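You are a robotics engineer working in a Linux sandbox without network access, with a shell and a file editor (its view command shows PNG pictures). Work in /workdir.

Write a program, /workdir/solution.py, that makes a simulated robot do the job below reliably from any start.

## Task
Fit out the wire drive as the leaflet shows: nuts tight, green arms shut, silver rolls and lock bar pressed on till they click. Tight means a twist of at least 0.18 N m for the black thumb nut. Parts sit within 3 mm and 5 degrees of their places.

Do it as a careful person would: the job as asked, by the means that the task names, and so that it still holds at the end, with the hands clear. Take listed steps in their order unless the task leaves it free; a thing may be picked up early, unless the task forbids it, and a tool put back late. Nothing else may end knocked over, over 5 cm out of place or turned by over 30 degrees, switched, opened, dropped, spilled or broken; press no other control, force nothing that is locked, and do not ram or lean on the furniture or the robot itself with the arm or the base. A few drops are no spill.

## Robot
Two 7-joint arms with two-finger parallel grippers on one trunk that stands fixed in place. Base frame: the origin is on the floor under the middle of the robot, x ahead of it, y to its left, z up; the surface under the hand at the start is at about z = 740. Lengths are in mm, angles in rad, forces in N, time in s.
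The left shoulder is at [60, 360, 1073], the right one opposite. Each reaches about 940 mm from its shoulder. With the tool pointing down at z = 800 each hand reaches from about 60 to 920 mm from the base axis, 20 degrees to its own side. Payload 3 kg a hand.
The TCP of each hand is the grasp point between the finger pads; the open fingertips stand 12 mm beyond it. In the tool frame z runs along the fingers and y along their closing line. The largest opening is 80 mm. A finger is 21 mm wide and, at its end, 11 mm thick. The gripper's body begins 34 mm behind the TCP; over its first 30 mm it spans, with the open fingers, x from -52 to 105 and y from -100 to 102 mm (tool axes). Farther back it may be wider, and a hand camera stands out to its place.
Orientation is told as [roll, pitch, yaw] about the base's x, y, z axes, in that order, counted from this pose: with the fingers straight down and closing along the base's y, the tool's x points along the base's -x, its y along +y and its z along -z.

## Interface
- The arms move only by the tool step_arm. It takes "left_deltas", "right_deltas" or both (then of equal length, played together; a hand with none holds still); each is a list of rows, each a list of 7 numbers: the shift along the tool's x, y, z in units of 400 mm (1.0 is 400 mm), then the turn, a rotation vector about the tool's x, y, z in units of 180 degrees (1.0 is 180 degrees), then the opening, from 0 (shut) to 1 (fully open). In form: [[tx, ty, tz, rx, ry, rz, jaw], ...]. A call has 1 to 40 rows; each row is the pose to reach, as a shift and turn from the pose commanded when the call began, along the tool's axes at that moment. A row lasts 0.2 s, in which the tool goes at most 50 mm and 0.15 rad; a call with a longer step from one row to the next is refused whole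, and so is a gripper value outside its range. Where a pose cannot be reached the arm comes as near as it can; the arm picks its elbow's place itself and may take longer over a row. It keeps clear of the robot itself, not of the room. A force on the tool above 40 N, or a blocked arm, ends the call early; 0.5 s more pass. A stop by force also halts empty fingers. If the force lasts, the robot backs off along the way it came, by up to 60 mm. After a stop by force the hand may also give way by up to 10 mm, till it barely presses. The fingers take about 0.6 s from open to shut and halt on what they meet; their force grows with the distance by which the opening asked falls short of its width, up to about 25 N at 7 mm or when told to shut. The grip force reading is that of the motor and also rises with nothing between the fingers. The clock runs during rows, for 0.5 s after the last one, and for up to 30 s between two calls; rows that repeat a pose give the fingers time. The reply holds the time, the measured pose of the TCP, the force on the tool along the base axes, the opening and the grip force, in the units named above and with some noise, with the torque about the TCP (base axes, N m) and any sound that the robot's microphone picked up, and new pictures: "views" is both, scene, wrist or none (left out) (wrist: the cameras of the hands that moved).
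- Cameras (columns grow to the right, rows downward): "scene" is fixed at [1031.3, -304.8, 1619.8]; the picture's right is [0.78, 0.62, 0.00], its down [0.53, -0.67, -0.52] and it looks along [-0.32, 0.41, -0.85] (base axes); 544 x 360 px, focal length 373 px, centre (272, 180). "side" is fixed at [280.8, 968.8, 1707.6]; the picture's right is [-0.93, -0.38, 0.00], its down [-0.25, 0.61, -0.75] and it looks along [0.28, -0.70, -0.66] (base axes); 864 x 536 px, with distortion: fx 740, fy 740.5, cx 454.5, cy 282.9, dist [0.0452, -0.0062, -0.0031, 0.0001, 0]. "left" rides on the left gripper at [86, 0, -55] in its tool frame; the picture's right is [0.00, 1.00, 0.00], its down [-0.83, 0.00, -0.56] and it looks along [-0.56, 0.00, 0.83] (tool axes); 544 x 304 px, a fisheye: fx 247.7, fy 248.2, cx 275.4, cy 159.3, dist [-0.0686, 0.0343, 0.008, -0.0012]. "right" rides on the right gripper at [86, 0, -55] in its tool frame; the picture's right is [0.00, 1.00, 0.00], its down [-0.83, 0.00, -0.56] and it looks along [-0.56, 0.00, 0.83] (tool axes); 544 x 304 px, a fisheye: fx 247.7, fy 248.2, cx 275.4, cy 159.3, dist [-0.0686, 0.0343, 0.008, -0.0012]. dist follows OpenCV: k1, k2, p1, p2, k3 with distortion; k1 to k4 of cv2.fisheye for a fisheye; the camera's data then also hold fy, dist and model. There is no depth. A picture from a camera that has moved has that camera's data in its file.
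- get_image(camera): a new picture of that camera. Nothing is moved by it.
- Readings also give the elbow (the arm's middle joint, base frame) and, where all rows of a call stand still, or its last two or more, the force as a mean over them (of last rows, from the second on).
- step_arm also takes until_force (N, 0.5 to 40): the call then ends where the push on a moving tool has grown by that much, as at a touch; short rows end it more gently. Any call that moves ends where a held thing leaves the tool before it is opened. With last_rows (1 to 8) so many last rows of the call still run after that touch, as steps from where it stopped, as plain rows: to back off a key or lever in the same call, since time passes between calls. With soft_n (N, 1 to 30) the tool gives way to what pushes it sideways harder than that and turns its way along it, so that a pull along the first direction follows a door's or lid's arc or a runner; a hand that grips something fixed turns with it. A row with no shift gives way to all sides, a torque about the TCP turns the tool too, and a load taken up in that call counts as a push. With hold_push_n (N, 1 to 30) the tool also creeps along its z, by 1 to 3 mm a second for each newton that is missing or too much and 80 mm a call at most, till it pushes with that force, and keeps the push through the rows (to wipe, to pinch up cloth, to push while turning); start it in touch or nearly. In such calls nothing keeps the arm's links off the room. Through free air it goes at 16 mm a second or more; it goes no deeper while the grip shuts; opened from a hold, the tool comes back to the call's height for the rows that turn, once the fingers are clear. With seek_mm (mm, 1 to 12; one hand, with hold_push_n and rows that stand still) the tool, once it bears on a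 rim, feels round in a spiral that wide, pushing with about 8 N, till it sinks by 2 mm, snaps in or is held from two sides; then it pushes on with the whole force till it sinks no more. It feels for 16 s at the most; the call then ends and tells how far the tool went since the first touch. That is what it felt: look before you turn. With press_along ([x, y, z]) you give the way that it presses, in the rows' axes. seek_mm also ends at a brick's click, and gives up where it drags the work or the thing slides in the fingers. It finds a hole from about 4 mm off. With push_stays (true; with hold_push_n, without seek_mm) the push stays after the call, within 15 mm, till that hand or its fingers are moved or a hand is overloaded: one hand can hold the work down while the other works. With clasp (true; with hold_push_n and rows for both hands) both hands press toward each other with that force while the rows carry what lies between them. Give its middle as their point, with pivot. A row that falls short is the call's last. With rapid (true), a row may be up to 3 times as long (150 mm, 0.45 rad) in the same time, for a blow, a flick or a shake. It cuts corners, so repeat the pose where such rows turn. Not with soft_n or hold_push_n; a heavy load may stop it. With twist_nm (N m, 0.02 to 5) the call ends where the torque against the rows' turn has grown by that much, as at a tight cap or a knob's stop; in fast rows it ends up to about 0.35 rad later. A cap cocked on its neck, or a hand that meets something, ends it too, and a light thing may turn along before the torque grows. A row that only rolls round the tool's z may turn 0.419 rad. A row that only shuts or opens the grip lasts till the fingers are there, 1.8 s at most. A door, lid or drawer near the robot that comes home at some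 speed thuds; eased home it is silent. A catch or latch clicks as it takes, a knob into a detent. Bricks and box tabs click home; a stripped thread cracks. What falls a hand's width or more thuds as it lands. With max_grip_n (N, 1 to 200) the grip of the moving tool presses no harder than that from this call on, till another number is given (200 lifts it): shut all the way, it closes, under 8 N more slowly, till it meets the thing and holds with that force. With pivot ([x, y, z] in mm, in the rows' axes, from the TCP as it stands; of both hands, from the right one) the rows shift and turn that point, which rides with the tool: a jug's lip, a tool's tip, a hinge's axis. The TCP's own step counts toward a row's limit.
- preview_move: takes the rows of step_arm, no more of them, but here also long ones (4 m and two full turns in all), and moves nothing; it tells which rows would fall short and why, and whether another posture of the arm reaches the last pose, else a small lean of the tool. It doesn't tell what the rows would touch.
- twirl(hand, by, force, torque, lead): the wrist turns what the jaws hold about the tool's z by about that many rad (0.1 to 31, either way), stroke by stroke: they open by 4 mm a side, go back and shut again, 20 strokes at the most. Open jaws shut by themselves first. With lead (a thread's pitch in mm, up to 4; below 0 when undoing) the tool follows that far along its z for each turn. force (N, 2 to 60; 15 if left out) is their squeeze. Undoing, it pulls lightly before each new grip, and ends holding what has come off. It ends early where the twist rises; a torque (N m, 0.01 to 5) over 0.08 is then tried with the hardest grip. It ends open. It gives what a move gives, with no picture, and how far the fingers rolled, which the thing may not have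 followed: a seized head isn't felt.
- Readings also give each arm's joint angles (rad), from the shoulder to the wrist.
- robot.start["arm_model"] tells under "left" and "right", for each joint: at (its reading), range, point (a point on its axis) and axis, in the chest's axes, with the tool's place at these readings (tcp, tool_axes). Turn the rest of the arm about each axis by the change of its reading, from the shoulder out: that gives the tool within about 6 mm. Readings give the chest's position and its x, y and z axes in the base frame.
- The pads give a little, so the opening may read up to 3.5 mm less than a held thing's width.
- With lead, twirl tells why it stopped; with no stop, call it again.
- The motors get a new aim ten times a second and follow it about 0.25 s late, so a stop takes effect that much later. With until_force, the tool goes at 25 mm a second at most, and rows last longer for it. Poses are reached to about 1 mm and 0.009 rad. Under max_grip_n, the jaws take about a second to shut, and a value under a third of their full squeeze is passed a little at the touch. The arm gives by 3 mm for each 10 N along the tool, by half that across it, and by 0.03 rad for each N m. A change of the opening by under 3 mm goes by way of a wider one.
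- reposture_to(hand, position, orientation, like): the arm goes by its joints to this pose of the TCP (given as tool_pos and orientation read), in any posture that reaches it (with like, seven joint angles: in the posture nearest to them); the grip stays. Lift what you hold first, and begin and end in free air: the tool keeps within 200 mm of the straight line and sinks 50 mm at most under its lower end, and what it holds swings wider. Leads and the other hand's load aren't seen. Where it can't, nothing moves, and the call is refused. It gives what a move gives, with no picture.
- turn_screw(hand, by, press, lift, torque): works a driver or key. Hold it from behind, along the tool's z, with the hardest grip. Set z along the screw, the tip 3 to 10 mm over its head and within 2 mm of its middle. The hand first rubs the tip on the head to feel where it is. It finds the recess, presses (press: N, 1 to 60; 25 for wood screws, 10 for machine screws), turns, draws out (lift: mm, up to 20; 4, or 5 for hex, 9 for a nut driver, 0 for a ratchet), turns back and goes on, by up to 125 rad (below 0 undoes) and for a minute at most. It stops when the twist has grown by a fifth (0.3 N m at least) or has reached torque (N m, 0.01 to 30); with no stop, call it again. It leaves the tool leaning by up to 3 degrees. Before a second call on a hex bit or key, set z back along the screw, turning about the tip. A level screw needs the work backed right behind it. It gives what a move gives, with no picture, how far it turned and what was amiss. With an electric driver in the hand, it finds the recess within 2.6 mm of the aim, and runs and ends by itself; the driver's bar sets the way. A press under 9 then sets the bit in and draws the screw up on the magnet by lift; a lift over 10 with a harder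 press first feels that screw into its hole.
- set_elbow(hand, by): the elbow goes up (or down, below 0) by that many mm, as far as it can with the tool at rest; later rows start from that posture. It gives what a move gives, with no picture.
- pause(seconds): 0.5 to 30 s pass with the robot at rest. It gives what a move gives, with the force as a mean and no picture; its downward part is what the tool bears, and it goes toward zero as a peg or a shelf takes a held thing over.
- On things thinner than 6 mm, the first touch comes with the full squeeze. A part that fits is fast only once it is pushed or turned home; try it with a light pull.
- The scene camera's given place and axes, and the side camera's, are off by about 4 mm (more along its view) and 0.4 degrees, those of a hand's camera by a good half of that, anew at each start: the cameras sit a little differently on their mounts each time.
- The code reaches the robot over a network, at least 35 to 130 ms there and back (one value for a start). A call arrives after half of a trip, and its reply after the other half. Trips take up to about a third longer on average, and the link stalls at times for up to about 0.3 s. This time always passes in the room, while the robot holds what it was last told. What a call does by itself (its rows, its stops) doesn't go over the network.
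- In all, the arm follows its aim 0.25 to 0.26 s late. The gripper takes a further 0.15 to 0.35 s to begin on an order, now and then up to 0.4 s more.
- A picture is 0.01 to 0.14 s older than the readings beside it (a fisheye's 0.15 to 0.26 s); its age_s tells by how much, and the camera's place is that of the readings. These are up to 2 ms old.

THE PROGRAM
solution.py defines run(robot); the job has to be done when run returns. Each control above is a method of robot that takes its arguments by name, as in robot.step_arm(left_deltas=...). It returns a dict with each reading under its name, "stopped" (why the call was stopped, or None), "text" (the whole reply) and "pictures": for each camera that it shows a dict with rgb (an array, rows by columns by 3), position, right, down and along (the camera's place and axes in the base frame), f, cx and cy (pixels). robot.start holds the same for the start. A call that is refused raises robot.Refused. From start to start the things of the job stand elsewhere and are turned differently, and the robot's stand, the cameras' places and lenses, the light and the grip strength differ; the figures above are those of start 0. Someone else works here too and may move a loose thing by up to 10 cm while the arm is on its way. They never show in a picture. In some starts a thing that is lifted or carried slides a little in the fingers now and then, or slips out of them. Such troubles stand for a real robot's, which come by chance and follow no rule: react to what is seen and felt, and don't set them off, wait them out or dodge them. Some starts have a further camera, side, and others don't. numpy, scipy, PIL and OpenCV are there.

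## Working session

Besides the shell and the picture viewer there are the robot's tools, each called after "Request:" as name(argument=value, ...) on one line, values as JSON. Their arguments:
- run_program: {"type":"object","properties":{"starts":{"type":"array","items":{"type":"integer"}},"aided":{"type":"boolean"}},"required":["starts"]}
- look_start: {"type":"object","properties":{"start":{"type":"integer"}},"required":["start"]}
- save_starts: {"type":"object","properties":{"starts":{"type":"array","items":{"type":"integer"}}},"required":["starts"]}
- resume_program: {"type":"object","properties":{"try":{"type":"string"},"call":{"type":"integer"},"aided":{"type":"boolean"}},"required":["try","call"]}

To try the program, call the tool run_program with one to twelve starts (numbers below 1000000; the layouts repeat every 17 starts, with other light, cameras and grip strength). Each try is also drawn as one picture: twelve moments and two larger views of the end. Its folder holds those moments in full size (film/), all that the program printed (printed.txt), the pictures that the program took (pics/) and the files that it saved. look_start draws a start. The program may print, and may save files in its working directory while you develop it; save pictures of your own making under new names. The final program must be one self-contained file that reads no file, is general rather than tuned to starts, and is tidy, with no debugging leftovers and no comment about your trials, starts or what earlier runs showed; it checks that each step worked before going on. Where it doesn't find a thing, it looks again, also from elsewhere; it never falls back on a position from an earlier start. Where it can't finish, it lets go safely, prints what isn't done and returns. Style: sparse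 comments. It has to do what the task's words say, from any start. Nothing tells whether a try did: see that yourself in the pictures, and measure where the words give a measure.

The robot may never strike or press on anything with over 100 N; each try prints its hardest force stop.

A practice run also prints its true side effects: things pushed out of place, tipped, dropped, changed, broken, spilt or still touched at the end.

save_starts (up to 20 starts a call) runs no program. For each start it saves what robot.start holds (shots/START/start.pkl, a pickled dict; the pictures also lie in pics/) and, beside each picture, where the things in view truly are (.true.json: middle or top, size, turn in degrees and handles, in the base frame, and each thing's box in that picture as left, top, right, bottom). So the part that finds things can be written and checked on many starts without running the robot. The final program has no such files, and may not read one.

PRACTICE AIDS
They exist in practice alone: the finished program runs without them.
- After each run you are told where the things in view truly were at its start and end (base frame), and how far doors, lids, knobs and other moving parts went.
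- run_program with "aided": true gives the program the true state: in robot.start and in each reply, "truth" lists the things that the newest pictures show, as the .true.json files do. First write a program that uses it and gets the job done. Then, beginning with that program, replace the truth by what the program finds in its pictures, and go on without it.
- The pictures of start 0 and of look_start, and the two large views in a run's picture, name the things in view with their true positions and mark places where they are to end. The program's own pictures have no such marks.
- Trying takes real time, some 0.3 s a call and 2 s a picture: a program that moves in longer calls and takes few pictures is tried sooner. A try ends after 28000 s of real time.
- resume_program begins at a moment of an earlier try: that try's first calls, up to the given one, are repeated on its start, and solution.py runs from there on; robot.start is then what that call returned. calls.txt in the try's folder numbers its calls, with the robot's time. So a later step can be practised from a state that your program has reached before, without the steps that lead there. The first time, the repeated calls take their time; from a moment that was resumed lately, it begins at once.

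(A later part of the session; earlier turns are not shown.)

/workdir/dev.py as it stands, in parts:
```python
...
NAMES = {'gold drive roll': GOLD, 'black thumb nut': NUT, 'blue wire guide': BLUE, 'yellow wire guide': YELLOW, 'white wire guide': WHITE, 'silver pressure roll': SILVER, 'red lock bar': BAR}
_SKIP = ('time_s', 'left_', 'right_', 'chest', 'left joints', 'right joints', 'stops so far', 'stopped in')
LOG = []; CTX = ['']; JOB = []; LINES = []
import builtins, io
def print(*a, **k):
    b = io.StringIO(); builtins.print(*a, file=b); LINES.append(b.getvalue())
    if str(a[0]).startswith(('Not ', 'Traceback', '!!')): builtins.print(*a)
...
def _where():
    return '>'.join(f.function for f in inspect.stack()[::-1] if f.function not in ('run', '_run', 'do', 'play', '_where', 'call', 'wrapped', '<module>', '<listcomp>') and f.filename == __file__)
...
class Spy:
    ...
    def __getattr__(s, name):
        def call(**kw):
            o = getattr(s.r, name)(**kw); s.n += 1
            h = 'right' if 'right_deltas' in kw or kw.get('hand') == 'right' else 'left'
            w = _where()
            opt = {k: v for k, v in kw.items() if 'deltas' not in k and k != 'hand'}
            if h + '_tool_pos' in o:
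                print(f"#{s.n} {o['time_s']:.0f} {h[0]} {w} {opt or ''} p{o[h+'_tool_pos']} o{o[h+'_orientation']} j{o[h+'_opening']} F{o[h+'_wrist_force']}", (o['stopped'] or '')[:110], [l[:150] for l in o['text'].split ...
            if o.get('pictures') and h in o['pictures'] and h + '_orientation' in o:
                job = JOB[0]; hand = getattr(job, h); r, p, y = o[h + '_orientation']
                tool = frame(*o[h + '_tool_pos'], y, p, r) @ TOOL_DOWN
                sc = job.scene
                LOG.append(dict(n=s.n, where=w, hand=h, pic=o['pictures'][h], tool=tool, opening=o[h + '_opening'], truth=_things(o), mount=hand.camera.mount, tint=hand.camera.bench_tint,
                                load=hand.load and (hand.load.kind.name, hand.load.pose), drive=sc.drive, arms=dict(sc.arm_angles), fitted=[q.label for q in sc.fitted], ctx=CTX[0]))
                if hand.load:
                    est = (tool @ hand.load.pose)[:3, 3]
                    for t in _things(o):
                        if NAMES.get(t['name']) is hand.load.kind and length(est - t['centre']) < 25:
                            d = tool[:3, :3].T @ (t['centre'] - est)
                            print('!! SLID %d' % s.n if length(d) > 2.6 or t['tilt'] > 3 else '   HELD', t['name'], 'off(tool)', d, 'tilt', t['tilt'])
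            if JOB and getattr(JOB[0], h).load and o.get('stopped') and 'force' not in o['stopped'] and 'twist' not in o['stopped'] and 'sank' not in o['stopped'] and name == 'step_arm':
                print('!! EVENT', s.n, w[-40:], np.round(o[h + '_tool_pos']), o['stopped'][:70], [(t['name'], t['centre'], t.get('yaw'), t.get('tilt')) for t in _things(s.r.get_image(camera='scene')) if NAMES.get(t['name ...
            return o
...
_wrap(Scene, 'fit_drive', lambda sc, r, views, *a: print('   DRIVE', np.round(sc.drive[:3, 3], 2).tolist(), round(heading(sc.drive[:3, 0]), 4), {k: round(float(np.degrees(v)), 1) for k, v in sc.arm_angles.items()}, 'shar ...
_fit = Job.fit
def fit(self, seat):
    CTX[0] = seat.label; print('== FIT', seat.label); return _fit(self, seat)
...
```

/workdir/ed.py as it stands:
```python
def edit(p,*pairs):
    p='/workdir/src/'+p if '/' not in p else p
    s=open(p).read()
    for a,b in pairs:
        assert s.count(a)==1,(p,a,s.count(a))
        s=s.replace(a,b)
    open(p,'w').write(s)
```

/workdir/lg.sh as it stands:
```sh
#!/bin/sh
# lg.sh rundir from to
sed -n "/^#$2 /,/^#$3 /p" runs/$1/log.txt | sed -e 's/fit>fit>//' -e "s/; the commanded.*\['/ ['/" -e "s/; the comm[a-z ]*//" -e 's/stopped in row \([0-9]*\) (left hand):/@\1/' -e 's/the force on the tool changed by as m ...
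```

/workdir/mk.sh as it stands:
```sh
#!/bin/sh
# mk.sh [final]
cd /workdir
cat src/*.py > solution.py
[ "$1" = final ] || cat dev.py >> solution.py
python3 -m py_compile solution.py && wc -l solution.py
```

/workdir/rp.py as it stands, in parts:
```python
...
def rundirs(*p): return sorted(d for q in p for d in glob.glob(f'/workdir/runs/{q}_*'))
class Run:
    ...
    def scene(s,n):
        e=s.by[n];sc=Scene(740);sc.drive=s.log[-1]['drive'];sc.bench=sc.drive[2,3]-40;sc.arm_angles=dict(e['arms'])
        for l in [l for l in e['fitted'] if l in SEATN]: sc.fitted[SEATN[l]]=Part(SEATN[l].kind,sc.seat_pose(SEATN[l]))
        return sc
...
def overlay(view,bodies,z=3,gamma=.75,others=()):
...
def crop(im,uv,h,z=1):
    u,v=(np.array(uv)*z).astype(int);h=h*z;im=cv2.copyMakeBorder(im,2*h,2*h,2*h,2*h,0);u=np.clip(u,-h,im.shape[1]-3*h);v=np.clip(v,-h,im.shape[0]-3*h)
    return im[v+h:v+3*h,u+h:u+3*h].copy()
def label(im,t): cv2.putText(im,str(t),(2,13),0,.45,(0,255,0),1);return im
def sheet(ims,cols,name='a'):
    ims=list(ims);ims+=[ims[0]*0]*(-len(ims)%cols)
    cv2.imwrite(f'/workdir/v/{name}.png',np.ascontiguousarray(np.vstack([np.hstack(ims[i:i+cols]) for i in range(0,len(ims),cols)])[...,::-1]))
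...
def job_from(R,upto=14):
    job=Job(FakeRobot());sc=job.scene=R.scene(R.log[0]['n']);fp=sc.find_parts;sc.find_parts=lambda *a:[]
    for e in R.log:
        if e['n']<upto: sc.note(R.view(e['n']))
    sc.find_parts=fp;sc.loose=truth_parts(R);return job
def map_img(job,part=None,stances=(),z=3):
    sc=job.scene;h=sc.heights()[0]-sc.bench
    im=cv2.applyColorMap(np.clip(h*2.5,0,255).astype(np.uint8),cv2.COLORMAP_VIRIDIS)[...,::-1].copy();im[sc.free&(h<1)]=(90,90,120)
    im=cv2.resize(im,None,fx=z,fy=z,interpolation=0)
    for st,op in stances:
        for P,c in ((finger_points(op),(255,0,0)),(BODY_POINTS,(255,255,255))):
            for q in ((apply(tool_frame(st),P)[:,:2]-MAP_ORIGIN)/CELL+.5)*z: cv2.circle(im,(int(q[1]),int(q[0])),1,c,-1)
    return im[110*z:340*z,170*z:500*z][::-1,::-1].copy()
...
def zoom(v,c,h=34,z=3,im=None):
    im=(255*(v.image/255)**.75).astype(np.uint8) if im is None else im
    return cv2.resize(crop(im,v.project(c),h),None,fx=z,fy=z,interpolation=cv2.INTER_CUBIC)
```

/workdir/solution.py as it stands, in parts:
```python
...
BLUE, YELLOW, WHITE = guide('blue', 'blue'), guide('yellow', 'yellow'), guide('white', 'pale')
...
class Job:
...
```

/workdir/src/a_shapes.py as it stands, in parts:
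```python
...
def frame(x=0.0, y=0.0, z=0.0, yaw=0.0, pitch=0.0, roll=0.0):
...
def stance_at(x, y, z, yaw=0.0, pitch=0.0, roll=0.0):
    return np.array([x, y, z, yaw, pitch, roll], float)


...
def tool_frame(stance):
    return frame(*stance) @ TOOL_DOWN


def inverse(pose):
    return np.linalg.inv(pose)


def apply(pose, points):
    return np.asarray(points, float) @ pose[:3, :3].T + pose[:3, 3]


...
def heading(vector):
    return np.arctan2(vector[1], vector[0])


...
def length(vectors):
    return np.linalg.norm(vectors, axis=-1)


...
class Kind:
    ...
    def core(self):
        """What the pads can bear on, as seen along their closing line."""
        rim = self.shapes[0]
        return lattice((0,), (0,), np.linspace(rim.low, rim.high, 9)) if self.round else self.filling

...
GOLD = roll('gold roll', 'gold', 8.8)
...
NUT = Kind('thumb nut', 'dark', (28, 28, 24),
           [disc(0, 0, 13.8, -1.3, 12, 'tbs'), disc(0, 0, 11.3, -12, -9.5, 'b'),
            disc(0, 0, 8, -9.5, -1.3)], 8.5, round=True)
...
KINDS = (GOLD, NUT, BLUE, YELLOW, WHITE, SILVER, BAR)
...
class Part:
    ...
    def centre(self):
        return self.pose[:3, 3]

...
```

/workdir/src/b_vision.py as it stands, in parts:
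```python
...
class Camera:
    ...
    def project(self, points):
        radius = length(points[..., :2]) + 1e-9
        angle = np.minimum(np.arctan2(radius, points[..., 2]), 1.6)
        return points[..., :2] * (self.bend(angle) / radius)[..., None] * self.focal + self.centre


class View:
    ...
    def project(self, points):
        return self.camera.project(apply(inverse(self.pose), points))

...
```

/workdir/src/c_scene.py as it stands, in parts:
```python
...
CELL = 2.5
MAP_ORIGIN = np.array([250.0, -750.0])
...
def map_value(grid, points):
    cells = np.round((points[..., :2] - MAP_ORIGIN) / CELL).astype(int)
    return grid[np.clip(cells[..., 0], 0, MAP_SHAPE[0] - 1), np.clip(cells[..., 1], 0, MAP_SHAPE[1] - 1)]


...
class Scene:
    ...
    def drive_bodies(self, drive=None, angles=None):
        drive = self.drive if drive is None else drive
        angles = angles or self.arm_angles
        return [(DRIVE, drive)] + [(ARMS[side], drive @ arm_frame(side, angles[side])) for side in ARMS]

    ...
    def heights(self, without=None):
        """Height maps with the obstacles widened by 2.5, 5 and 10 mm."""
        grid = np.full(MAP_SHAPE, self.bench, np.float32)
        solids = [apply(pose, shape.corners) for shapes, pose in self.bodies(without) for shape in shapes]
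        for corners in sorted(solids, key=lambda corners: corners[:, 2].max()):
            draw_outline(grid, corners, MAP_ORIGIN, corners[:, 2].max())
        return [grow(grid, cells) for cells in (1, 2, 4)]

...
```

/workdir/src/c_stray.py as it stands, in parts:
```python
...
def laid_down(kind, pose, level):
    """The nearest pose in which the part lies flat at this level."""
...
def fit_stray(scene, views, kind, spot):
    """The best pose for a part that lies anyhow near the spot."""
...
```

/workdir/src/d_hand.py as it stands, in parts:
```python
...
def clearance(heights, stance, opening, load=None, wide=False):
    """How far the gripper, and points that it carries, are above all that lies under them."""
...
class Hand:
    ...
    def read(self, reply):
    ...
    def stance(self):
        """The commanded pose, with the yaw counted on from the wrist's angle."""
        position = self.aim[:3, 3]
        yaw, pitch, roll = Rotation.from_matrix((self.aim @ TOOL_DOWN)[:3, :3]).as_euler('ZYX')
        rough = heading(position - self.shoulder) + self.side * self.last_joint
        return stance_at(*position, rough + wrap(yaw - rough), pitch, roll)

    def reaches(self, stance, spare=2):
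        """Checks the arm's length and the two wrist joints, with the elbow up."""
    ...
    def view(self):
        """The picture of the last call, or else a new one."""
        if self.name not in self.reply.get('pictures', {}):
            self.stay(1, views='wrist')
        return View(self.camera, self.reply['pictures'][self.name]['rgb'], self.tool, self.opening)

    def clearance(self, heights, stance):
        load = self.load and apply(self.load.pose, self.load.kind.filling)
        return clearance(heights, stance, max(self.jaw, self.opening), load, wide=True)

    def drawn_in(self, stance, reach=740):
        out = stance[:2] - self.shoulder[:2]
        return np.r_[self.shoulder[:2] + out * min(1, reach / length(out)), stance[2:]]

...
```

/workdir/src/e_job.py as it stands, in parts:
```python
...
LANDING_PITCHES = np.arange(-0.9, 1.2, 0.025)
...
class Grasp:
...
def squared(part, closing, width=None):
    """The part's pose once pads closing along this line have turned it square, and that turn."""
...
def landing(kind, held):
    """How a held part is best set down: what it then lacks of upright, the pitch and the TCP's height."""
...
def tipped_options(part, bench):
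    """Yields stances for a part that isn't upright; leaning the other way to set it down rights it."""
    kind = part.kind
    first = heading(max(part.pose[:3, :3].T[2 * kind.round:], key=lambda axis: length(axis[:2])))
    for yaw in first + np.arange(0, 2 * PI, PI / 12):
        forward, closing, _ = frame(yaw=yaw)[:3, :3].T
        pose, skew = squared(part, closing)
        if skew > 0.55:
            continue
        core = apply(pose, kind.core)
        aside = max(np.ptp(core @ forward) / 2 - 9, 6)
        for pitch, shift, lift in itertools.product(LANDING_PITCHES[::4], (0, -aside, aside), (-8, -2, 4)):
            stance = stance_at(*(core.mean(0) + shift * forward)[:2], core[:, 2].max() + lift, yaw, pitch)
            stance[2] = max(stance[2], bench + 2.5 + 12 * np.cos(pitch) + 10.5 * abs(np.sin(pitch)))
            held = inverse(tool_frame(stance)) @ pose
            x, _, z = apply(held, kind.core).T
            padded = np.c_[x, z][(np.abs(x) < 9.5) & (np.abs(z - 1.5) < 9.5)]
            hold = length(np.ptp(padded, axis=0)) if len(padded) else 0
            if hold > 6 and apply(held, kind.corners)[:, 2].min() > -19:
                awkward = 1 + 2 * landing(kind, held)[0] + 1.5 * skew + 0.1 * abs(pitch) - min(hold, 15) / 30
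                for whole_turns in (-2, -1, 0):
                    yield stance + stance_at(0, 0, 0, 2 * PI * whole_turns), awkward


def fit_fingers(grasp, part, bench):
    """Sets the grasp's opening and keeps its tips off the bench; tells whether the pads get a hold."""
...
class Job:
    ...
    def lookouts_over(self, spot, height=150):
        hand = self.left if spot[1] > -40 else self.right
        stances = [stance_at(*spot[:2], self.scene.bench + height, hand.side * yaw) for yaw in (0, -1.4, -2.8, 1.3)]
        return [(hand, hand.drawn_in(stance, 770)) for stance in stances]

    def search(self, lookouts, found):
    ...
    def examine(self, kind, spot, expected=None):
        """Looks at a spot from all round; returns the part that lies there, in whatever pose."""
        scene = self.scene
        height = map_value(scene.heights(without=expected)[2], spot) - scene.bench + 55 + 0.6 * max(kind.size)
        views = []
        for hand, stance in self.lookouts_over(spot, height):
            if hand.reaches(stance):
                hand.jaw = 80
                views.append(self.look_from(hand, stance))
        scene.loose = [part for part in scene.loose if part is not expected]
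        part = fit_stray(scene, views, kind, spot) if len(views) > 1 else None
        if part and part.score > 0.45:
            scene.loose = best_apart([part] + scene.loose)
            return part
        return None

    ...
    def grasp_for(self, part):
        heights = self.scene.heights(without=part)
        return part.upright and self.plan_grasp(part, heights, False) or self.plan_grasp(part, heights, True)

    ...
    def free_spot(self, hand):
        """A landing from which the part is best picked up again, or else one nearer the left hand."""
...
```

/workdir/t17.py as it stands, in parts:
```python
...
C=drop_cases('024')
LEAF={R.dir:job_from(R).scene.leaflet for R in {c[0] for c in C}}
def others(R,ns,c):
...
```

```bash
cd /workdir && python3 - <<'E'
from ed import edit
edit('e_job.py',('part.score > 0.45','part.score > 0.48'),
('''        stances = [stance_at(*spot[:2], self.scene.bench + height, hand.side * yaw) for yaw in (0, -1.4, -2.8, 1.3)]
        return [(hand, hand.drawn_in(stance, 770)) for stance in stances]
''','''        return [(hand, hand.drawn_in(stance_at(*spot[:2], self.scene.bench + height, hand.side * yaw), 770))
                for yaw in (0, -1.1, -2.2, -3.3, 1.2)]
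'''))
E
cat > t20.py <<'E'
from t17 import *
import os
def poses(i):
    R,k,c,t,ns=C[i]
    sc=R.scene(ns[0]);sc.leaflet=LEAF[R.dir];sc.loose=others(R,ns,c)
    return fit_stray(sc,[R.view(n) for n in ns],k,c).pose
def chain(job,part,verbose=False):
    sc=job.scene;out=[];t0=time.time()
    for _ in range(6):
        sc.loose.append(part);g=job.grasp_for(part);sc.loose.remove(part)
        if not g: out.append('NO GRASP');break
        if g.final: out.append('final');break
        h=g.hand;h.aim=h.tool=tool_frame(g.stance);h.last_joint=h.side*(g.stance[3]-heading(g.stance[:3]-h.shoulder))
        held=inverse(h.tool)@squared(part,h.tool[:3,1])[0];held[1,3]=0
        h.opening=np.ptp(apply(held,part.kind.corners)[:,1]);h.load=Part(part.kind,held)
        st=job.free_spot(h)
        out.append(f"{h.name[0]} p{g.stance[4]:.1f} z{g.stance[2]-sc.bench:.0f} ->{st[0]:.0f},{st[1]:.0f} p{st[4]:.2f} L{landing(part.kind,held)[0]:.1f}")
        part=Part(part.kind,laid_down(part.kind,tool_frame(st)@held,sc.bench));h.load=None
    return ' | '.join(out)+' %.0fs'%(time.time()-t0)
def one(i):
    R,k,c,t,ns=C[i];job=job_from(R);job.scene.loose=others(R,ns,c)
    return f"{i} {k.name} {c.astype(int)} t{t['tilt']}: "+chain(job,Part(k,P[i],tumbled=True))
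if __name__=='__main__':
    if not os.path.exists('P.pkl'): pickle.dump(Pool(2).map(poses,range(len(C)),1),open('P.pkl','wb'))
    P=pickle.load(open('P.pkl','rb'))
    for r in Pool(2).map(one,list(map(int,sys.argv[1:])) or range(len(C)),1):
        if ': final' not in r: print(r)
E
OMP_NUM_THREADS=1 OPENBLAS_NUM_THREADS=1 timeout 570 python3 t20.py
```

```text
1 blue guide [758 241 757] t0: l p0.0 z28 ->775,225 p0.00 L0.0 | final 0s
2 white guide [797 281 752] t90: l p-0.3 z28 ->805,240 p1.08 L0.7 | final 2s
3 yellow guide [760 277 757] t0: l p0.1 z33 ->730,300 p0.08 L0.0 | final 1s
4 thumb nut [658 146 792] t180: r p1.1 z57 ->595,150 p-0.47 L1.0 | l p-0.1 z18 ->595,135 p-0.10 L1.0 | r p-0.6 z18 ->595,135 p0.95 L0.1 | final 28s
5 gold roll [682 117 789] t10: l p-0.2 z60 ->595,90 p-0.07 L0.0 | final 3s
7 lock bar [796 -25 794] t180: r p0.0 z65 ->595,-60 p0.03 L0.0 | final 3s
8 thumb nut [688 232 752] t180: l p0.8 z18 ->670,495 p-0.57 L1.7 | l p-0.6 z18 ->670,510 p0.95 L0.1 | final 12s
9 blue guide [711 283 746] t90: l p-0.6 z18 ->670,300 p0.98 L0.0 | final 2s
10 white guide [804 189 752] t90: l p0.9 z22 ->790,315 p-0.67 L0.0 | final 2s
12 thumb nut [744 207 754] t90: l p-0.1 z18 ->685,495 p-0.10 L1.0 | l p-0.6 z18 ->670,495 p0.95 L0.1 | final 11s
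14 silver roll [667  69 790] t168: NO GRASP 8s
15 lock bar [680 -60 791] t90: r p-0.4 z60 ->595,30 p1.18 L1.0 | r p-0.7 z70 ->580,-120 p0.83 L0.2 | final 21s
17 blue guide [721 202 757] t180: l p0.1 z32 ->700,450 p0.10 L2.0 | l p1.0 z26 ->700,450 p-0.57 L1.0 | l p-0.6 z18 ->685,450 p0.98 L0.0 | final 41s
19 yellow guide [797 176 746] t90: NO GRASP 5s
20 gold roll [698 215 753] t22: NO GRASP 7s
21 silver roll [746   8 786] t180: r p0.0 z54 ->610,15 p0.00 L0.0 | final 1s
22 lock bar [ 657 -106  748] t0: l p0.0 z19 ->610,-105 p0.00 L0.0 | final 0s
25 white guide [798 276 757] t0: l p0.0 z29 ->820,285 p0.00 L0.0 | final 0s
30 lock bar [ 635 -148  751] t90: r p-0.4 z20 ->595,0 p1.18 L1.0 | r p-0.7 z70 ->580,-180 p0.83 L0.2 | final 29s
31 thumb nut [717 127 797] t37: l p0.1 z64 ->655,210 p-0.55 L0.0 | final 1s
32 blue guide [768 333 746] t90: l p0.0 z14 ->670,495 p0.00 L1.0 | l p-0.6 z18 ->670,510 p0.98 L0.0 | final 25s
35 thumb nut [750 269 754] t90: l p-0.5 z18 ->820,315 p0.98 L0.3 | final 2s
37 silver roll [746  28 786] t180: NO GRASP 7s
38 lock bar [ 669 -158  748] t0: r p0.0 z15 ->610,-165 p0.00 L0.0 | final 0s
42 yellow guide [726 217 746] t90: l p0.8 z18 ->685,300 p-0.67 L0.3 | final 3s
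43 thumb nut [592  50 752] t180: l p0.8 z18 ->595,45 p-0.57 L1.7 | l p0.0 z14 ->595,45 p0.00 L1.0 | r p0.0 z14 ->595,0 p0.00 L1.0 | l p-0.6 z18 ->595,0 p0.95 L0.1 | final 52s
47 blue guide [766 242 757] t0: l p0.0 z33 ->730,300 p0.05 L0.0 | final 4s
48 white guide [807 177 746] t90: NO GRASP 7s
49 gold roll [652 180 746] t180: l p-0.1 z18 ->610,165 p-0.10 L0.0 | final 1s
```

```bash
cd /workdir && cat > t21.py <<'E'
from t20 import *
P=pickle.load(open('P.pkl','rb'))
ims=[]
for i in (19,20,48):
    R,k,c,t,ns=C[i];job=job_from(R);sc=job.scene;sc.loose=others(R,ns,c);part=Part(k,P[i],tumbled=True)
    H=sc.heights();best=[]
    for st,aw in tipped_options(part,sc.bench):
        for h in (job.left,job.right):
            g=Grasp(h,st.copy(),False,aw)
            if -3.8<h.side*st[3]<2.7 and h.reaches(st) and fit_fingers(g,part,sc.bench): best.append((clearance(H,g.stance,g.opening-6),h.name,g.stance,g.opening))
    best.sort(key=lambda b:-b[0]);print(i,len(best),best[:2])
    v=R.view(ns[1]);ims.append(cv2.resize(crop(overlay(v,[part.body]+sc.drive_bodies(),2),v.project(c),110,2),(400,400)))
    m=map_img(job,part,[best[0][2:]],4);q=((c[:2]-MAP_ORIGIN)/CELL-[110,170])*4
    ims.append(crop(m,(m.shape[1]-q[1],m.shape[0]-q[0]),200))
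sheet(ims[::2]+ims[1::2],3)
E
python3 t21.py
```

```text
19 2124 [(np.float64(-1.4999763694795547), 'left', array([797.16, 181.53, 755.24,  -1.57,   0.  ,   0.  ]), np.float64(53.053135176289516)), (np.float64(-2.723541280634663), 'left', array([797.16, 181.53, 755.24,  -1.57,  -0.1 ,   0.  ]), np.float64(53.053135176289516))]
20 2931 [(np.float64(-2.1250840805101916), 'left', array([692.68, 216.8 , 761.81,  -3.52,  -0.1 ,   0.  ]), np.float64(56.993998868881135)), (np.float64(-2.1250840807890654), 'left', array([692.68, 216.8 , 761.81,  -0.38,   0.1 ,   0.  ]), np.float64(56.993998868881135))]
48 2019 [(np.float64(-25.64249537897615), 'left', array([807.75, 182.8 , 757.79,   1.48,   0.6 ,   0.  ]), np.float64(48.00000000000114)), (np.float64(-25.64249537897615), 'left', array([807.75, 182.8 , 757.79,   1.48,   0.6 ,   0.  ]), np.float64(48.00000000000114))]
```

View /workdir/v/a.png

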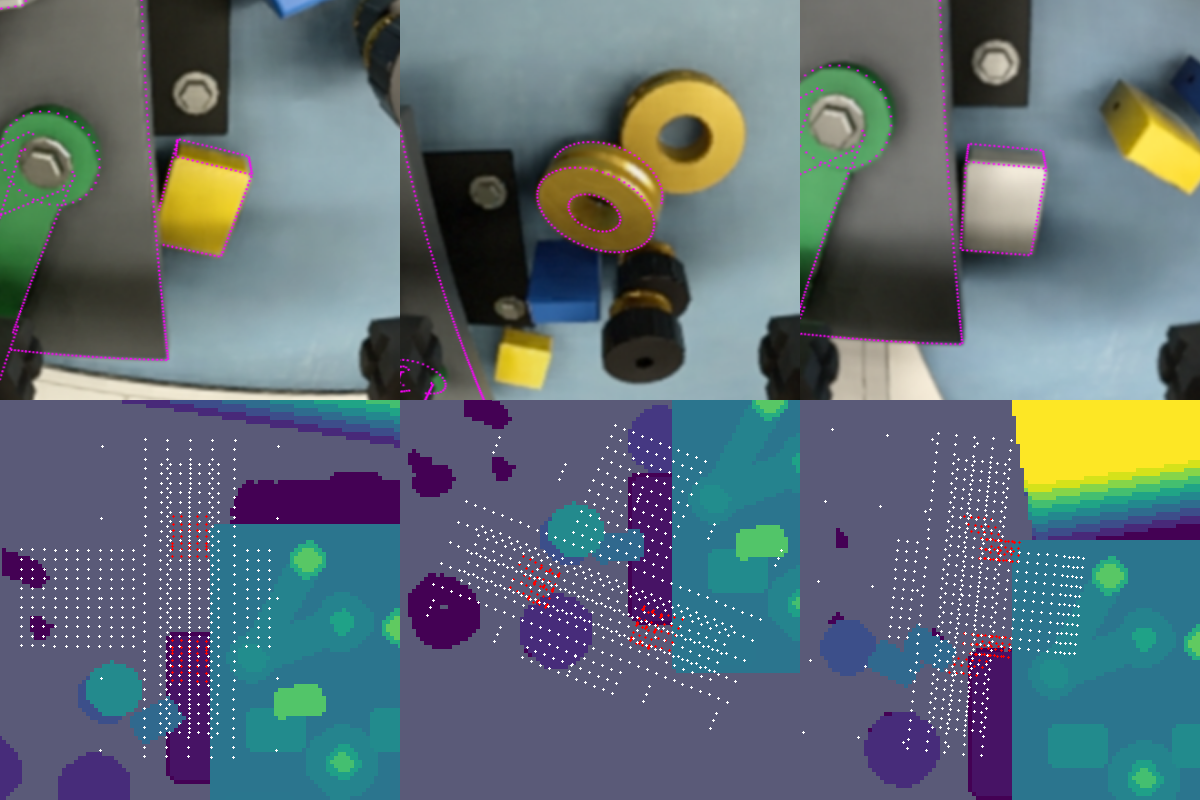

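```bash
cd /workdir && python3 - <<'E'
from ed import edit
edit('e_job.py',('''        aside = max(np.ptp(core @ forward) / 2 - 9, 6)
        for pitch, shift, lift in itertools.product(LANDING_PITCHES[::4], (0, -aside, aside), (-8, -2, 4)):
            stance = stance_at(*(core.mean(0) + shift * forward)[:2], core[:, 2].max() + lift, yaw, pitch)
            stance[2] = max(stance[2], bench + 2.5 + 12 * np.cos(pitch) + 10.5 * abs(np.sin(pitch)))
''','''        end = np.ptp(core @ forward) / 2
        shifts = [0] + [side * shift for side in (1, -1) for shift in (max(end - 9, 5), end + 3)]
        for pitch, shift, lift in itertools.product(LANDING_PITCHES[::4], shifts, (-8, -2, 3, 6.5)):
            stance = stance_at(*(core.mean(0) + shift * forward)[:2], core[:, 2].max() + lift, yaw, pitch)
            lowest = bench + 2.5 + 12 * np.cos(pitch) + 10.5 * abs(np.sin(pitch))
            if stance[2] < lowest - 5:
                continue
            stance[2] = max(stance[2], lowest)
'''),
('''            hold = length(np.ptp(padded, axis=0)) if len(padded) else 0
            if hold > 6 and apply(held, kind.corners)[:, 2].min() > -19:
                awkward = 1 + 2 * landing(kind, held)[0] + 1.5 * skew + 0.1 * abs(pitch) - min(hold, 15) / 30
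''','''            hold = len(padded) / len(core) * np.prod(np.sqrt(np.ptp(np.c_[x, z], axis=0) + 4))
            if hold > 5 and apply(held, kind.corners)[:, 2].min() > -19:
                awkward = 1 + 2 * landing(kind, held)[0] + 1.5 * skew + 0.1 * abs(pitch) + 4 / hold
'''))
# contact measure: size of the smallest box round the padded points
edit('e_job.py',('''            hold = len(padded) / len(core) * np.prod(np.sqrt(np.ptp(np.c_[x, z], axis=0) + 4))
''','''            hold = length(padded.std(0)) * 3.5 if len(padded) else 0
'''),('if hold > 5 and','if hold > 6 and'),('+ 4 / hold','+ 5 / hold'))
E
cat > t22.py <<'E'
from t20 import *
def one(a):
    d,seed=a
    R=Run(d);job=job_from(R);sc=job.scene;rng=np.random.default_rng(seed);allp=list(sc.loose);out=[]
    for k in (GOLD,GOLD,NUT,(BLUE,YELLOW,WHITE)[seed%3]):
        ps=[p for p in allp if p.kind is k]
        if not ps: continue
        src=ps[rng.integers(len(ps))];sc.loose=[p for p in allp if p is not src and (KINDS.index(p.kind)>=KINDS.index(k))];H=sc.heights()[0]
        for _ in range(200):
            to=np.array([700,50])-src.centre[:2];xy=src.centre[:2]+to/length(to)*rng.uniform(0,70)+rng.normal(0,18,2)
            pose=laid_down(k,frame(*xy,0,rng.uniform(0,7))@LYING[0 if k is GOLD else rng.integers(1,4)],sc.bench)
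            if map_value(H,apply(pose,k.filling)).max()<sc.bench+1: break
        part=Part(k,pose,tumbled=True);t0=time.time();sc.loose.append(part);g=job.grasp_for(part)
        out.append((k.name,d[-2:],xy.astype(int),g and round(g.cost,1),round(time.time()-t0)))
    return out
if __name__=='__main__':
    D=rundirs('016','017')
    res=sum(Pool(2).map(one,[(d,i+100*j) for j in range(2) for i,d in enumerate(D)],1),[])
    print(len(res),'max t',max(r[4] for r in res));print([r for r in res if not r[3] and r[3]!=0])
E
OMP_NUM_THREADS=1 OPENBLAS_NUM_THREADS=1 timeout 570 python3 t22.py;OMP_NUM_THREADS=1 OPENBLAS_NUM_THREADS=1 python3 t20.py 19 20 48 8 12 17 9
```

```text
128 max t 7
[('thumb nut', '22', array([844, 184]), None, 3), ('yellow guide', '30', array([944, 245]), None, 4)]
19 yellow guide [797 176 746] t90: l p0.0 z19 ->700,450 p0.00 L1.0 | l p-0.6 z18 ->700,465 p0.98 L0.0 | final 34s
20 gold roll [698 215 753] t22: NO GRASP 12s
48 white guide [807 177 746] t90: NO GRASP 7s
8 thumb nut [688 232 752] t180: l p0.9 z20 ->685,495 p-0.60 L1.2 | l p-0.6 z18 ->685,510 p0.98 L0.0 | final 17s
12 thumb nut [744 207 754] t90: l p-0.3 z20 ->775,315 p1.08 L0.7 | final 3s
17 blue guide [721 202 757] t180: l p0.1 z32 ->700,450 p0.10 L2.0 | l p-0.6 z26 ->685,465 p0.98 L1.0 | l p-0.6 z18 ->670,480 p0.98 L0.0 | final 85s
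9 blue guide [711 283 746] t90: l p-0.4 z19 ->655,300 p1.18 L0.0 | final 2s
```

```bash
cd /workdir && python3 - <<'E'
s=open('dev.py').read()
s=s.replace("_fit = Job.fit\n",'''_fs = fit_stray
def fit_stray(scene, views, kind, spot):
    p = _fs(scene, views, kind, spot)
    T = [t for t in LOG[-1]['truth'] + LOG[-2]['truth'] + LOG[-3]['truth'] if NAMES.get(t['name']) is kind and length(p.centre - t['centre']) < 30]
    print('!! EX', LOG[-1]['n'], kind.name.split()[0], '%d %d %d' % tuple(p.centre), 't%.0f' % np.degrees(np.arccos(np.clip(p.pose[2, 2], -1, 1))), 's%.2f' % p.score, ('e%.0f t%d' % (length(p.centre - T[0]['centre']), T[0]['tilt'])) if T else '?')
    return p
_fit = Job.fit
''')
s=s.replace("            o = getattr(s.r, name)(**kw); s.n += 1\n","""            if INJECT and name == 'step_arm' and CTX[0] == INJECT[0] and 'insert>go' in _where() and 'left_deltas' in kw and JOB[0].left.load:
                INJECT.pop(0); rows = kw['left_deltas']; rows += [list(rows[-1]) for _ in range(5)]
                k = int(RNG.integers(3, 7))
                for r in rows[k:k + 2]: r[6] = 1.0
                print('!! INJECT', s.n + 1, CTX[0])
            o = getattr(s.r, name)(**kw); s.n += 1
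""")
s=s.replace("LOG = []; CTX","INJECT = []; RNG = np.random.default_rng()\nLOG = []; CTX")
open('dev.py','w').write(s)
E
./mk.sh
```

```text
1675 solution.py
```

Request:
run_program(starts=[34,44], aided=true)

```text
start 34: the program ran to its end; ended at 899 s after 209 calls; force stops 1, the hardest at 40 N; side effects: none; picture: runs/025_start34/film.png
truly, at the start (base frame, mm): gold drive roll middle [670.0, 233.0, 746.0], turned -106.0 degrees; gold drive roll middle [651.0, 325.0, 746.0], turned -126.0 degrees; blue wire guide middle [817.0, 384.0, 757.0], turned -59.0 degrees; yellow wire guide middle [809.0, 328.0, 757.0], turned -64.0 degrees; white wire guide middle [745.0, 261.0, 757.0], turned -56.0 degrees; black thumb nut middle [633.0, 138.0, 752.0], turned -82.0 degrees; silver pressure roll middle [604.0, -101.0, 746.0], turned -110.0 degrees; black thumb nut middle [898.0, 238.0, 752.0], turned -95.0 degrees; silver pressure roll middle [640.0, -203.0, 746.0], turned -99.0 degrees; red lock bar middle [821.0, -116.0, 748.0], turned -112.0 degrees; right pressure arm middle [789.0, -12.0, 787.0], turned to 45.0 degrees (shut 0.0, open 45.0); left pressure arm middle [789.0, 112.0, 787.0], turned to 45.0 degrees (shut 0.0, open 45.0)
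truly, at the end (base frame, mm): gold drive roll middle [694.0, 86.0, 792.0], turned -146.0 degrees; gold drive roll middle [695.0, 14.0, 792.0], turned -167.0 degrees; blue wire guide middle [715.0, 128.0, 797.0], turned -90.0 degrees; yellow wire guide middle [715.0, 50.0, 797.0], turned -90.0 degrees; white wire guide middle [715.0, -28.0, 797.0], turned -90.0 degrees; black thumb nut middle [695.0, 86.0, 810.0], turned -139.0 degrees; silver pressure roll middle [736.0, 86.0, 792.0], turned -99.0 degrees; black thumb nut middle [694.0, 14.0, 810.0], turned 119.0 degrees; silver pressure roll middle [736.0, 14.0, 792.0], turned -48.0 degrees; red lock bar middle [779.0, 50.0, 812.0], turned -90.0 degrees
truly, parts that move: right pressure arm turns from 0 (shut) to 45 (open) degrees: 45 at the start, -0 to 45 on the way, 0.1 at the end; left pressure arm turns from 0 (shut) to 45 (open) degrees: 45 at the start, -0 to 45 on the way, 0.2 at the end
!! EX 37 gold 671 311 848 t70 s0.28 ?
!! EX 160 silver 735 86 791 t0 s0.75 e1 t0
cpu 88 wall 538 pics 97

start 44: the program ran to its end; ended at 1023 s after 240 calls; force stops 0; side effects: none; picture: runs/025_start44/film.png
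truly, at the start (base frame, mm): gold drive roll middle [703.0, 258.0, 746.0], turned -112.0 degrees; gold drive roll middle [670.0, 341.0, 746.0], turned -106.0 degrees; blue wire guide middle [813.0, 400.0, 757.0], turned -121.0 degrees; yellow wire guide middle [734.0, 332.0, 757.0], turned -98.0 degrees; white wire guide middle [849.0, 279.0, 757.0], turned -96.0 degrees; black thumb nut middle [803.0, 263.0, 752.0], turned -92.0 degrees; silver pressure roll middle [622.0, -128.0, 746.0], turned -60.0 degrees; black thumb nut middle [803.0, 347.0, 752.0], turned -69.0 degrees; silver pressure roll middle [661.0, -279.0, 746.0], turned -111.0 degrees; red lock bar middle [898.0, -193.0, 748.0], turned -80.0 degrees; right pressure arm middle [789.0, -12.0, 787.0], turned to 45.0 degrees (shut 0.0, open 45.0); left pressure arm middle [789.0, 112.0, 787.0], turned to 45.0 degrees (shut 0.0, open 45.0)
truly, at the end (base frame, mm): gold drive roll middle [695.0, 86.0, 792.0], turned -153.0 degrees; gold drive roll middle [695.0, 14.0, 792.0], turned -139.0 degrees; blue wire guide middle [715.0, 128.0, 797.0], turned -90.0 degrees; yellow wire guide middle [715.0, 50.0, 797.0], turned -90.0 degrees; white wire guide middle [715.0, -28.0, 797.0], turned 90.0 degrees; black thumb nut middle [694.0, 14.0, 810.0], turned -165.0 degrees; silver pressure roll middle [736.0, 86.0, 792.0], turned 12.0 degrees; black thumb nut middle [695.0, 86.0, 810.0], turned -123.0 degrees; silver pressure roll middle [736.0, 14.0, 792.0], turned -62.0 degrees; red lock bar middle [779.0, 50.0, 812.0], turned -90.0 degrees
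truly, parts that move: right pressure arm turns from 0 (shut) to 45 (open) degrees: 45 at the start, -0 to 45 on the way, 0.4 at the end; left pressure arm turns from 0 (shut) to 45 (open) degrees: 45 at the start, -0 to 45 on the way, 0.4 at the end
!! SLID 101 white wire guide off(tool) [-0.4  0.4  7. ] tilt 1
!! SLID 106 white wire guide off(tool) [-0.  -0.1  4.1] tilt 2
!! SLID 108 white wire guide off(tool) [0.1 0.1 4.1] tilt 2
!! SLID 110 white wire guide off(tool) [0.3 0.4 6.7] tilt 0
!! EX 118 white 594 -29 756 t0 s0.64 e1 t0
!! SLID 128 white wire guide off(tool) [-0.5  0.4  3.6] tilt 1
!! SLID 130 white wire guide off(tool) [-0.5  0.1  3.5] tilt 1
!! SLID 132 white wire guide off(tool) [ 0.3 -0.4  3.2] tilt 0
!! EVENT 144 fit>fit>insert>go>travel>move [718.  83. 860.] stopped in row 14 (left hand): the held thing left the tool; the comma [('yellow wire guide', [725.0, 231.0, 757.0], -96.0, 0)]
!! EX 153 yellow 725 230 756 t0 s0.75 e1 t0
!! EX 159 yellow 725 230 756 t0 s0.76 e1 t0
!! SLID 189 silver pressure roll off(tool) [ 0.8 -0.3  3.6] tilt 0
cpu 98 wall 642 pics 111
```

```bash
cd /workdir && grep -n "40 N\|force above\|too high" runs/025_start34/log.txt | cut -c1-250 | head; ./lg.sh 025_start34 25 40 210; echo; ./lg.sh 025_start44 99 133 210
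```

```text
244:#154 743 l fit>fit>release>rise>move {'views': 'wrist'} p[734.5, 86.4, 801.3] o[-0.002, -0.007, 0.005] j46.6 F[-0.2, 0.2, 0.8] stopped in row 2 (left hand): the force on the tool passed its limit at 40 N (the readings are from after the  
#25 100 l release>rise>move {views: wrist} p[694.0, 86.0, 837.3] o[0.002, 0.004, -1.567] j46.5 F[0.3, -0.1, 1.2]  
   SITS [-0.3  0.2  0.2] 0.81
== FIT right gold roll
#26 103 l fetch>confirm>look_from>go {views: wrist} p[651.4, 326.2, 819.8] o[0.005, -0.003, -0.874] j55.6 F[0.5, 0.9, 0.6]  
   SAW gold [650.4 325.1] s0.97 e[-0.6  0.1] | yellow [810.4 327.4] s0.90 e[ 1.4 -0.6] 4d | blue [817.6 384. ] s0.90 e[0.6 0. ] 6d
#27 106 l fetch>pick>go  p[651.3, 326.0, 773.1] o[0.004, 0.0, -0.875] j55.6 F[-0.1, 0.1, 0.6]  
#28 108 l fetch>pick>move {until_force: 6} p[651.2, 324.9, 753.8] o[0.004, -0.002, -0.875] j55.6 F[1.1, 0.2, 0.5]  
#29 110 l fetch>pick>set_jaw>stay {views: wrist} p[651.0, 324.8, 753.3] o[0.004, 0.0, -0.875] j0.2 F[-0.1, 0.1, -0.8]  
#30 112 l fetch>pick>set_jaw>stay  p[651.0, 324.8, 753.3] o[0.004, 0.0, -0.875] j55.3 F[-0.2, 0.0, -0.5]  
#31 113 l fetch>pick>rise>move  p[650.3, 326.1, 798.4] o[0.004, 0.0, -0.875] j55.3 F[1.0, -0.4, -0.1]  
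#32 116 l fetch>confirm>examine>look_from>go {views: wrist} p[650.8, 324.9, 818.7] o[0.0, -0.002, 0.0] j80.3 F[-0.7, -0.1, -0.7]  
#33 119 l fetch>confirm>examine>look_from>go {views: wrist} p[651.0, 325.0, 818.5] o[-0.005, -0.002, -1.1] j80.3 F[0.8, -0.5, -0.2]  
#34 122 l fetch>confirm>examine>look_from>go {views: wrist} p[650.2, 324.7, 817.8] o[-0.002, 0.004, -2.203] j80.3 F[0.0, 0.2, -0.1]  
#35 125 l fetch>confirm>examine>look_from>go {views: wrist} p[649.8, 325.7, 818.2] o[0.002, 0.0, 2.981] j80.3 F[0.5, -0.2, 0.5]  
#36 130 l fetch>confirm>examine>look_from>go  p[650.2, 325.3, 817.5] o[-0.003, 0.002, -0.454] j80.3 F[-1.1, 0.8, -0.1]  
#37 134 l fetch>confirm>examine>look_from>go {views: wrist} p[651.1, 325.3, 818.0] o[0.003, -0.002, 1.199] j80.3 F[0.7, 0.2, 1.3]  
!! EX 37 gold 671 311 848 t70 s0.28 ?
#38 143 l fetch>search>look_from>go {views: wrist} p[630.8, 299.3, 938.6] o[0.002, -0.001, -0.002] j80.3 F[-1.0, 1.2, -0.5]  
   SAW gold [618.3 237.1] s0.96 e[0.3 0.1] | thumb [633.  137.9] s0.94 e[ 0.  -0.1] | yellow [808.9 327.7] s0.90 e[-0.1 -0.3] -4d | white [744.  260.9] s0.89 e[-1.  -0.1] 1d | blue [815.7 383.9] s0.88 e[-1.3 -0
#39 148 l fetch>confirm>look_from>go {views: wrist} p[617.8, 237.6, 818.0] o[-0.004, 0.0, -0.872] j55.1 F[-0.4, -0.3, -0.7]  
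   SAW gold [618.4 237.1] s0.98 e[0.4 0.1] | white [745.3 261.2] s0.91 e[0.3 0.2] 1d | yellow [809.5 328.2] s0.80 e[0.5 0.2] -31d
#40 151 l fetch>pick>go  p[618.6, 236.9, 774.2] o[-0.004, 0.0, -0.872] j55.1 F[0.0, -0.2, 0.3]  

#99 644 l insert>press>rise>move {views: wrist} p[715.1, -28.8, 808.7] o[0.0, -0.003, -1.569] j11.4 F[-0.8, 0.0, 2.6]  
   HELD white wire guide off(tool) [ 0.3 -0.1 -0. ] tilt 0
   LOAD [-0.  -0.1 -6.6] 0.81
   DEPTH white guide [-0.1 -0.4  6.6] 
#100 646 l insert>rise>move {until_force: 10} p[715.5, -28.9, 822.7] o[0.0, -0.003, -1.569] j11.4 F[0.7, -0.3, -0.4]  
#101 646 l insert>move {until_force: 6, views: wrist} p[715.6, -28.2, 823.1] o[-0.002, 0.005, -1.569] j11.4 F[0.3, 0.2, 0.3]  
!! SLID 101 white wire guide off(tool) [-0.4  0.4  7. ] tilt 1
   LOAD [ 0.1 -0.2  5.2] 0.78
#102 649 l insert>move {until_force: 4} p[715.7, -28.4, 815.4] o[-0.003, 0.005, -1.569] j11.4 F[-0.7, 0.2, 0.3] @5 touch
#103 651 l insert>press>stay {hold_push_n: 5} p[715.2, -28.2, 808.6] o[-0.005, 0.004, -1.569] j11.4 F[-4.3, 1.3, 3.6]  
#104 652 l insert>press>rise>move {views: wrist} p[715.1, -28.3, 808.6] o[-0.003, 0.004, -1.569] j11.4 F[-1.6, -0.2, 2.3]  
   HELD white wire guide off(tool) [-0.2 -0.1  1.3] tilt 0
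   LOAD [-0.  -0.1 -2.5] 0.77
#105 658 l insert>press>stay {hold_push_n: 8, seek_mm: 4} p[713.8, -28.5, 808.9] o[0.021, -0.005, -1.562] j11.5 F[0.7, -1.2, 0.1] @4 it sank and bears again, or is held from two sides [the left tool went since 
#106 659 l insert>press>rise>move {views: wrist} p[713.9, -28.4, 808.9] o[0.021, -0.005, -1.562] j11.5 F[2.0, 0.6, 0.4]  
!! SLID 106 white wire guide off(tool) [-0.  -0.1  4.1] tilt 2
#107 660 l insert>press>stay {hold_push_n: 6} p[714.7, -28.5, 808.8] o[0.019, -0.005, -1.562] j11.5 F[-1.3, 0.7, 5.3]  
#108 661 l insert>press>rise>move {views: wrist} p[714.7, -28.5, 808.9] o[0.019, -0.005, -1.562] j11.4 F[0.1, 0.6, 1.8]  
!! SLID 108 white wire guide off(tool) [0.1 0.1 4.1] tilt 2
   LOAD [ 0.   0.2 -2.8] 0.9
   DEPTH white guide [-0.5 -0.1  6.9] 
#109 663 l insert>rise>move {until_force: 10} p[713.9, -28.4, 820.7] o[0.019, -0.005, -1.562] j11.4 F[-0.1, 0.9, 0.7]  
#110 664 l insert>move {until_force: 6, views: wrist} p[714.6, -27.8, 821.7] o[0.0, -0.003, -1.571] j11.4 F[0.4, 0.2, 0.2]  
!! SLID 110 white wire guide off(tool) [0.3 0.4 6.7] tilt 0
#111 667 l set_down>go  p[594.2, -29.9, 775.0] o[-0.001, -0.002, -1.967] j11.4 F[-1.2, -0.3, -0.4]  
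#112 668 l set_down>move {until_force: 3} p[594.4, -29.9, 768.7] o[0.0, -0.002, -1.967] j11.4 F[-0.4, 0.3, 0.4] @6 touch
#113 670 l set_down>release>set_jaw>stay  p[594.4, -29.9, 768.7] o[0.0, -0.002, -1.967] j21.2 F[0.2, 0.1, -0.1]  
#114 671 l set_down>release>rise>move {views: wrist} p[594.4, -30.8, 808.1] o[0.0, -0.002, -1.967] j21.2 F[0.1, 0.4, -0.3]  
#115 676 l fetch>confirm>examine>look_from>go {views: wrist} p[595.0, -29.3, 815.0] o[0.003, 0.002, -0.003] j79.9 F[0.0, 0.3, 0.1]  
#116 679 l fetch>confirm>examine>look_from>go {views: wrist} p[595.3, -29.5, 815.3] o[0.0, 0.006, -1.101] j79.9 F[-1.4, -0.6, 0.6]  
#117 682 l fetch>confirm>examine>look_from>go {views: wrist} p[595.2, -29.2, 815.4] o[-0.004, 0.003, -2.206] j79.9 F[-1.1, -0.6, -0.2]  
#118 685 l fetch>confirm>examine>look_from>go {views: wrist} p[594.3, -29.0, 815.4] o[-0.004, -0.002, 2.979] j79.9 F[0.9, -0.8, 0.0]  
!! EX 118 white 594 -29 756 t0 s0.64 e1 t0
#119 695 l fetch>pick>go  p[593.9, -28.8, 793.9] o[0.002, -0.005, -1.993] j26.5 F[-0.9, 0.6, -0.2]  
#120 697 l fetch>pick>move {until_force: 6} p[594.2, -29.1, 767.8] o[0.002, -0.005, -1.995] j26.5 F[-0.8, 0.0, -0.3]  
#121 699 l fetch>pick>set_jaw>stay {views: wrist} p[594.3, -29.1, 768.0] o[-0.005, 0.002, -1.995] j11.5 F[-0.2, 0.5, 0.2]  
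#122 700 l fetch>pick>rise>move {until_force: 10} p[595.7, -28.5, 782.9] o[-0.005, 0.002, -1.995] j11.5 F[0.2, 0.5, -0.3]  
#123 703 l insert>go {views: wrist} p[715.5, -27.3, 831.6] o[0.0, 0.0, -1.569] j11.5 F[0.2, -0.6, 0.6]  
   HELD white wire guide off(tool) [ 0.4 -0.5  0.6] tilt 1
   LOAD [ 0.1 -0.1 -1.3] 0.83
#124 706 l insert>move {until_force: 4} p[715.5, -27.9, 814.1] o[0.0, 0.0, -1.569] j11.5 F[0.1, 0.4, 0.3] @9 touch
#125 708 l insert>press>stay {hold_push_n: 5} p[715.6, -28.1, 808.1] o[0.0, 0.002, -1.569] j11.5 F[-1.2, 1.0, 3.4]  
#126 709 l insert>press>rise>move {views: wrist} p[715.6, -28.1, 808.1] o[0.0, 0.0, -1.569] j11.5 F[-0.6, -0.5, 2.0]  
   HELD white wire guide off(tool) [ 0.2 -0.6  0.1] tilt 1
   LOAD [ 0.  -0.3 -3.4] 0.78
#127 714 l insert>press>stay {hold_push_n: 8, seek_mm: 4} p[714.5, -27.3, 808.2] o[0.01, -0.007, -1.569] j11.4 F[1.0, -1.5, 0.6] @4 it sank and bears again, or is held from two sides [the left tool went since t
#128 714 l insert>press>rise>move {views: wrist} p[714.5, -27.3, 808.2] o[0.01, -0.007, -1.571] j11.4 F[-0.1, 0.5, 0.2]  
!! SLID 128 white wire guide off(tool) [-0.5  0.4  3.6] tilt 1
#129 716 l insert>press>stay {hold_push_n: 6} p[714.9, -27.6, 808.1] o[0.01, -0.005, -1.569] j11.4 F[-0.8, 1.1, 5.2]  
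#130 717 l insert>press>rise>move {views: wrist} p[714.8, -27.3, 808.1] o[0.012, -0.007, -1.571] j11.4 F[-0.1, -1.9, 4.4]  
!! SLID 130 white wire guide off(tool) [-0.5  0.1  3.5] tilt 1
   LOAD [ 0.  -0.1  0.1] 0.94
   DEPTH white guide [-0.4  0.5  3.5] 
#131 719 l insert>rise>move {until_force: 10} p[714.2, -27.5, 821.0] o[0.01, -0.007, -1.569] j11.4 F[0.9, -0.4, 0.2]  
#132 720 l insert>move {until_force: 6, views: wrist} p[715.4, -28.2, 821.8] o[0.0, -0.002, -1.571] j11.4 F[0.4, 0.3, -0.2]  
!! SLID 132 white wire guide off(tool) [ 0.3 -0.4  3.2] tilt 0
   LOAD [0.2 0.1 2. ] 0.93
#133 722 l insert>move {until_force: 4} p[715.2, -27.8, 814.7] o[0.0, -0.002, -1.569] j11.4 F[0.0, 0.7, -0.6] @5 touch
```

```bash
cd /workdir && ./lg.sh 025_start34 146 156 330; grep -A0 "^#154" runs/025_start34/log.txt | cut -c100-700; python3 - <<'E'
from rp import *
R=Run('025_start34')
ns=[e['n'] for e in R.log if 147<=e['n']<=155]
sheet([label(cv2.resize(zoom(R.view(n),(735.5,86,792),110,1),(440,440)),n) for n in ns][:6],3)
E
```

```text
#146 726 l fetch>pick>go  p[602.8, -101.2, 773.6] o[0.0, 0.002, -0.177] j55.8 F[0.7, -0.2, 0.5]  
#147 727 l fetch>pick>move {until_force: 6} p[603.1, -101.1, 753.6] o[0.0, 0.002, -0.177] j55.8 F[0.2, -0.4, 0.1]  
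#148 730 l fetch>pick>set_jaw>stay {views: wrist} p[603.1, -100.9, 753.5] o[0.0, 0.002, -0.177] j38.8 F[-0.4, 0.8, 0.6]  
#149 734 l insert>go {views: wrist} p[734.6, 86.7, 827.3] o[0.001, -0.002, 0.002] j38.8 F[0.1, 0.0, -0.9]  
   HELD silver pressure roll off(tool) [-0.   0.3 -1.2] tilt 0
   LOAD [-0.4  0.1 -0.6] 0.93
#150 738 l insert>move {until_force: 4} p[734.8, 86.0, 799.7] o[0.0, -0.002, 0.003] j38.8 F[1.7, -2.3, -3.4] @12 touch [heard: snap]
#151 739 l insert>press>stay {hold_push_n: 12} p[735.1, 85.8, 799.7] o[-0.002, -0.005, 0.009] j38.8 F[-6.4, -0.7, 11.3]  
#152 740 l insert>press>rise>move {views: wrist} p[735.0, 85.9, 799.7] o[0.0, -0.005, 0.007] j38.8 F[-3.1, -1.4, 5.5]  
   HELD silver pressure roll off(tool) [-0.6  0.1 -0.8] tilt 0
   LOAD [0. 0. 0.] 0.0
   DEPTH left silver roll [-0.1 -0.1  0.2] heard: snap
#153 742 l release>set_jaw>stay  p[735.0, 86.0, 799.6] o[0.0, -0.005, 0.007] j46.6 F[0.1, 0.2, -0.7]  
#154 743 l release>rise>move {views: wrist} p[734.5, 86.4, 801.3] o[-0.002, -0.007, 0.005] j46.6 F[-0.2, 0.2, 0.8] @2 the force on the tool passed its limit at 40 N (the readings are from after the  
   SITS [0. 0. 0.] 0.0
#155 745 l sits>examine>look_from>go {views: wrist} p[736.5, 85.5, 877.2] o[0.004, 0.005, 0.005] j79.7 F[0.6, 0.0, 0.3]  
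#156 748 l sits>examine>look_from>go {views: wrist} p[735.7, 85.6, 876.6] o[0.004, 0.005, -1.103] j79.7 F[-1.1, -0.7, 1.0]  
05] j46.6 F[-0.2, 0.2, 0.8] stopped in row 2 (left hand): the force on the tool passed its limit at 40 N (the readings are from after the  
```

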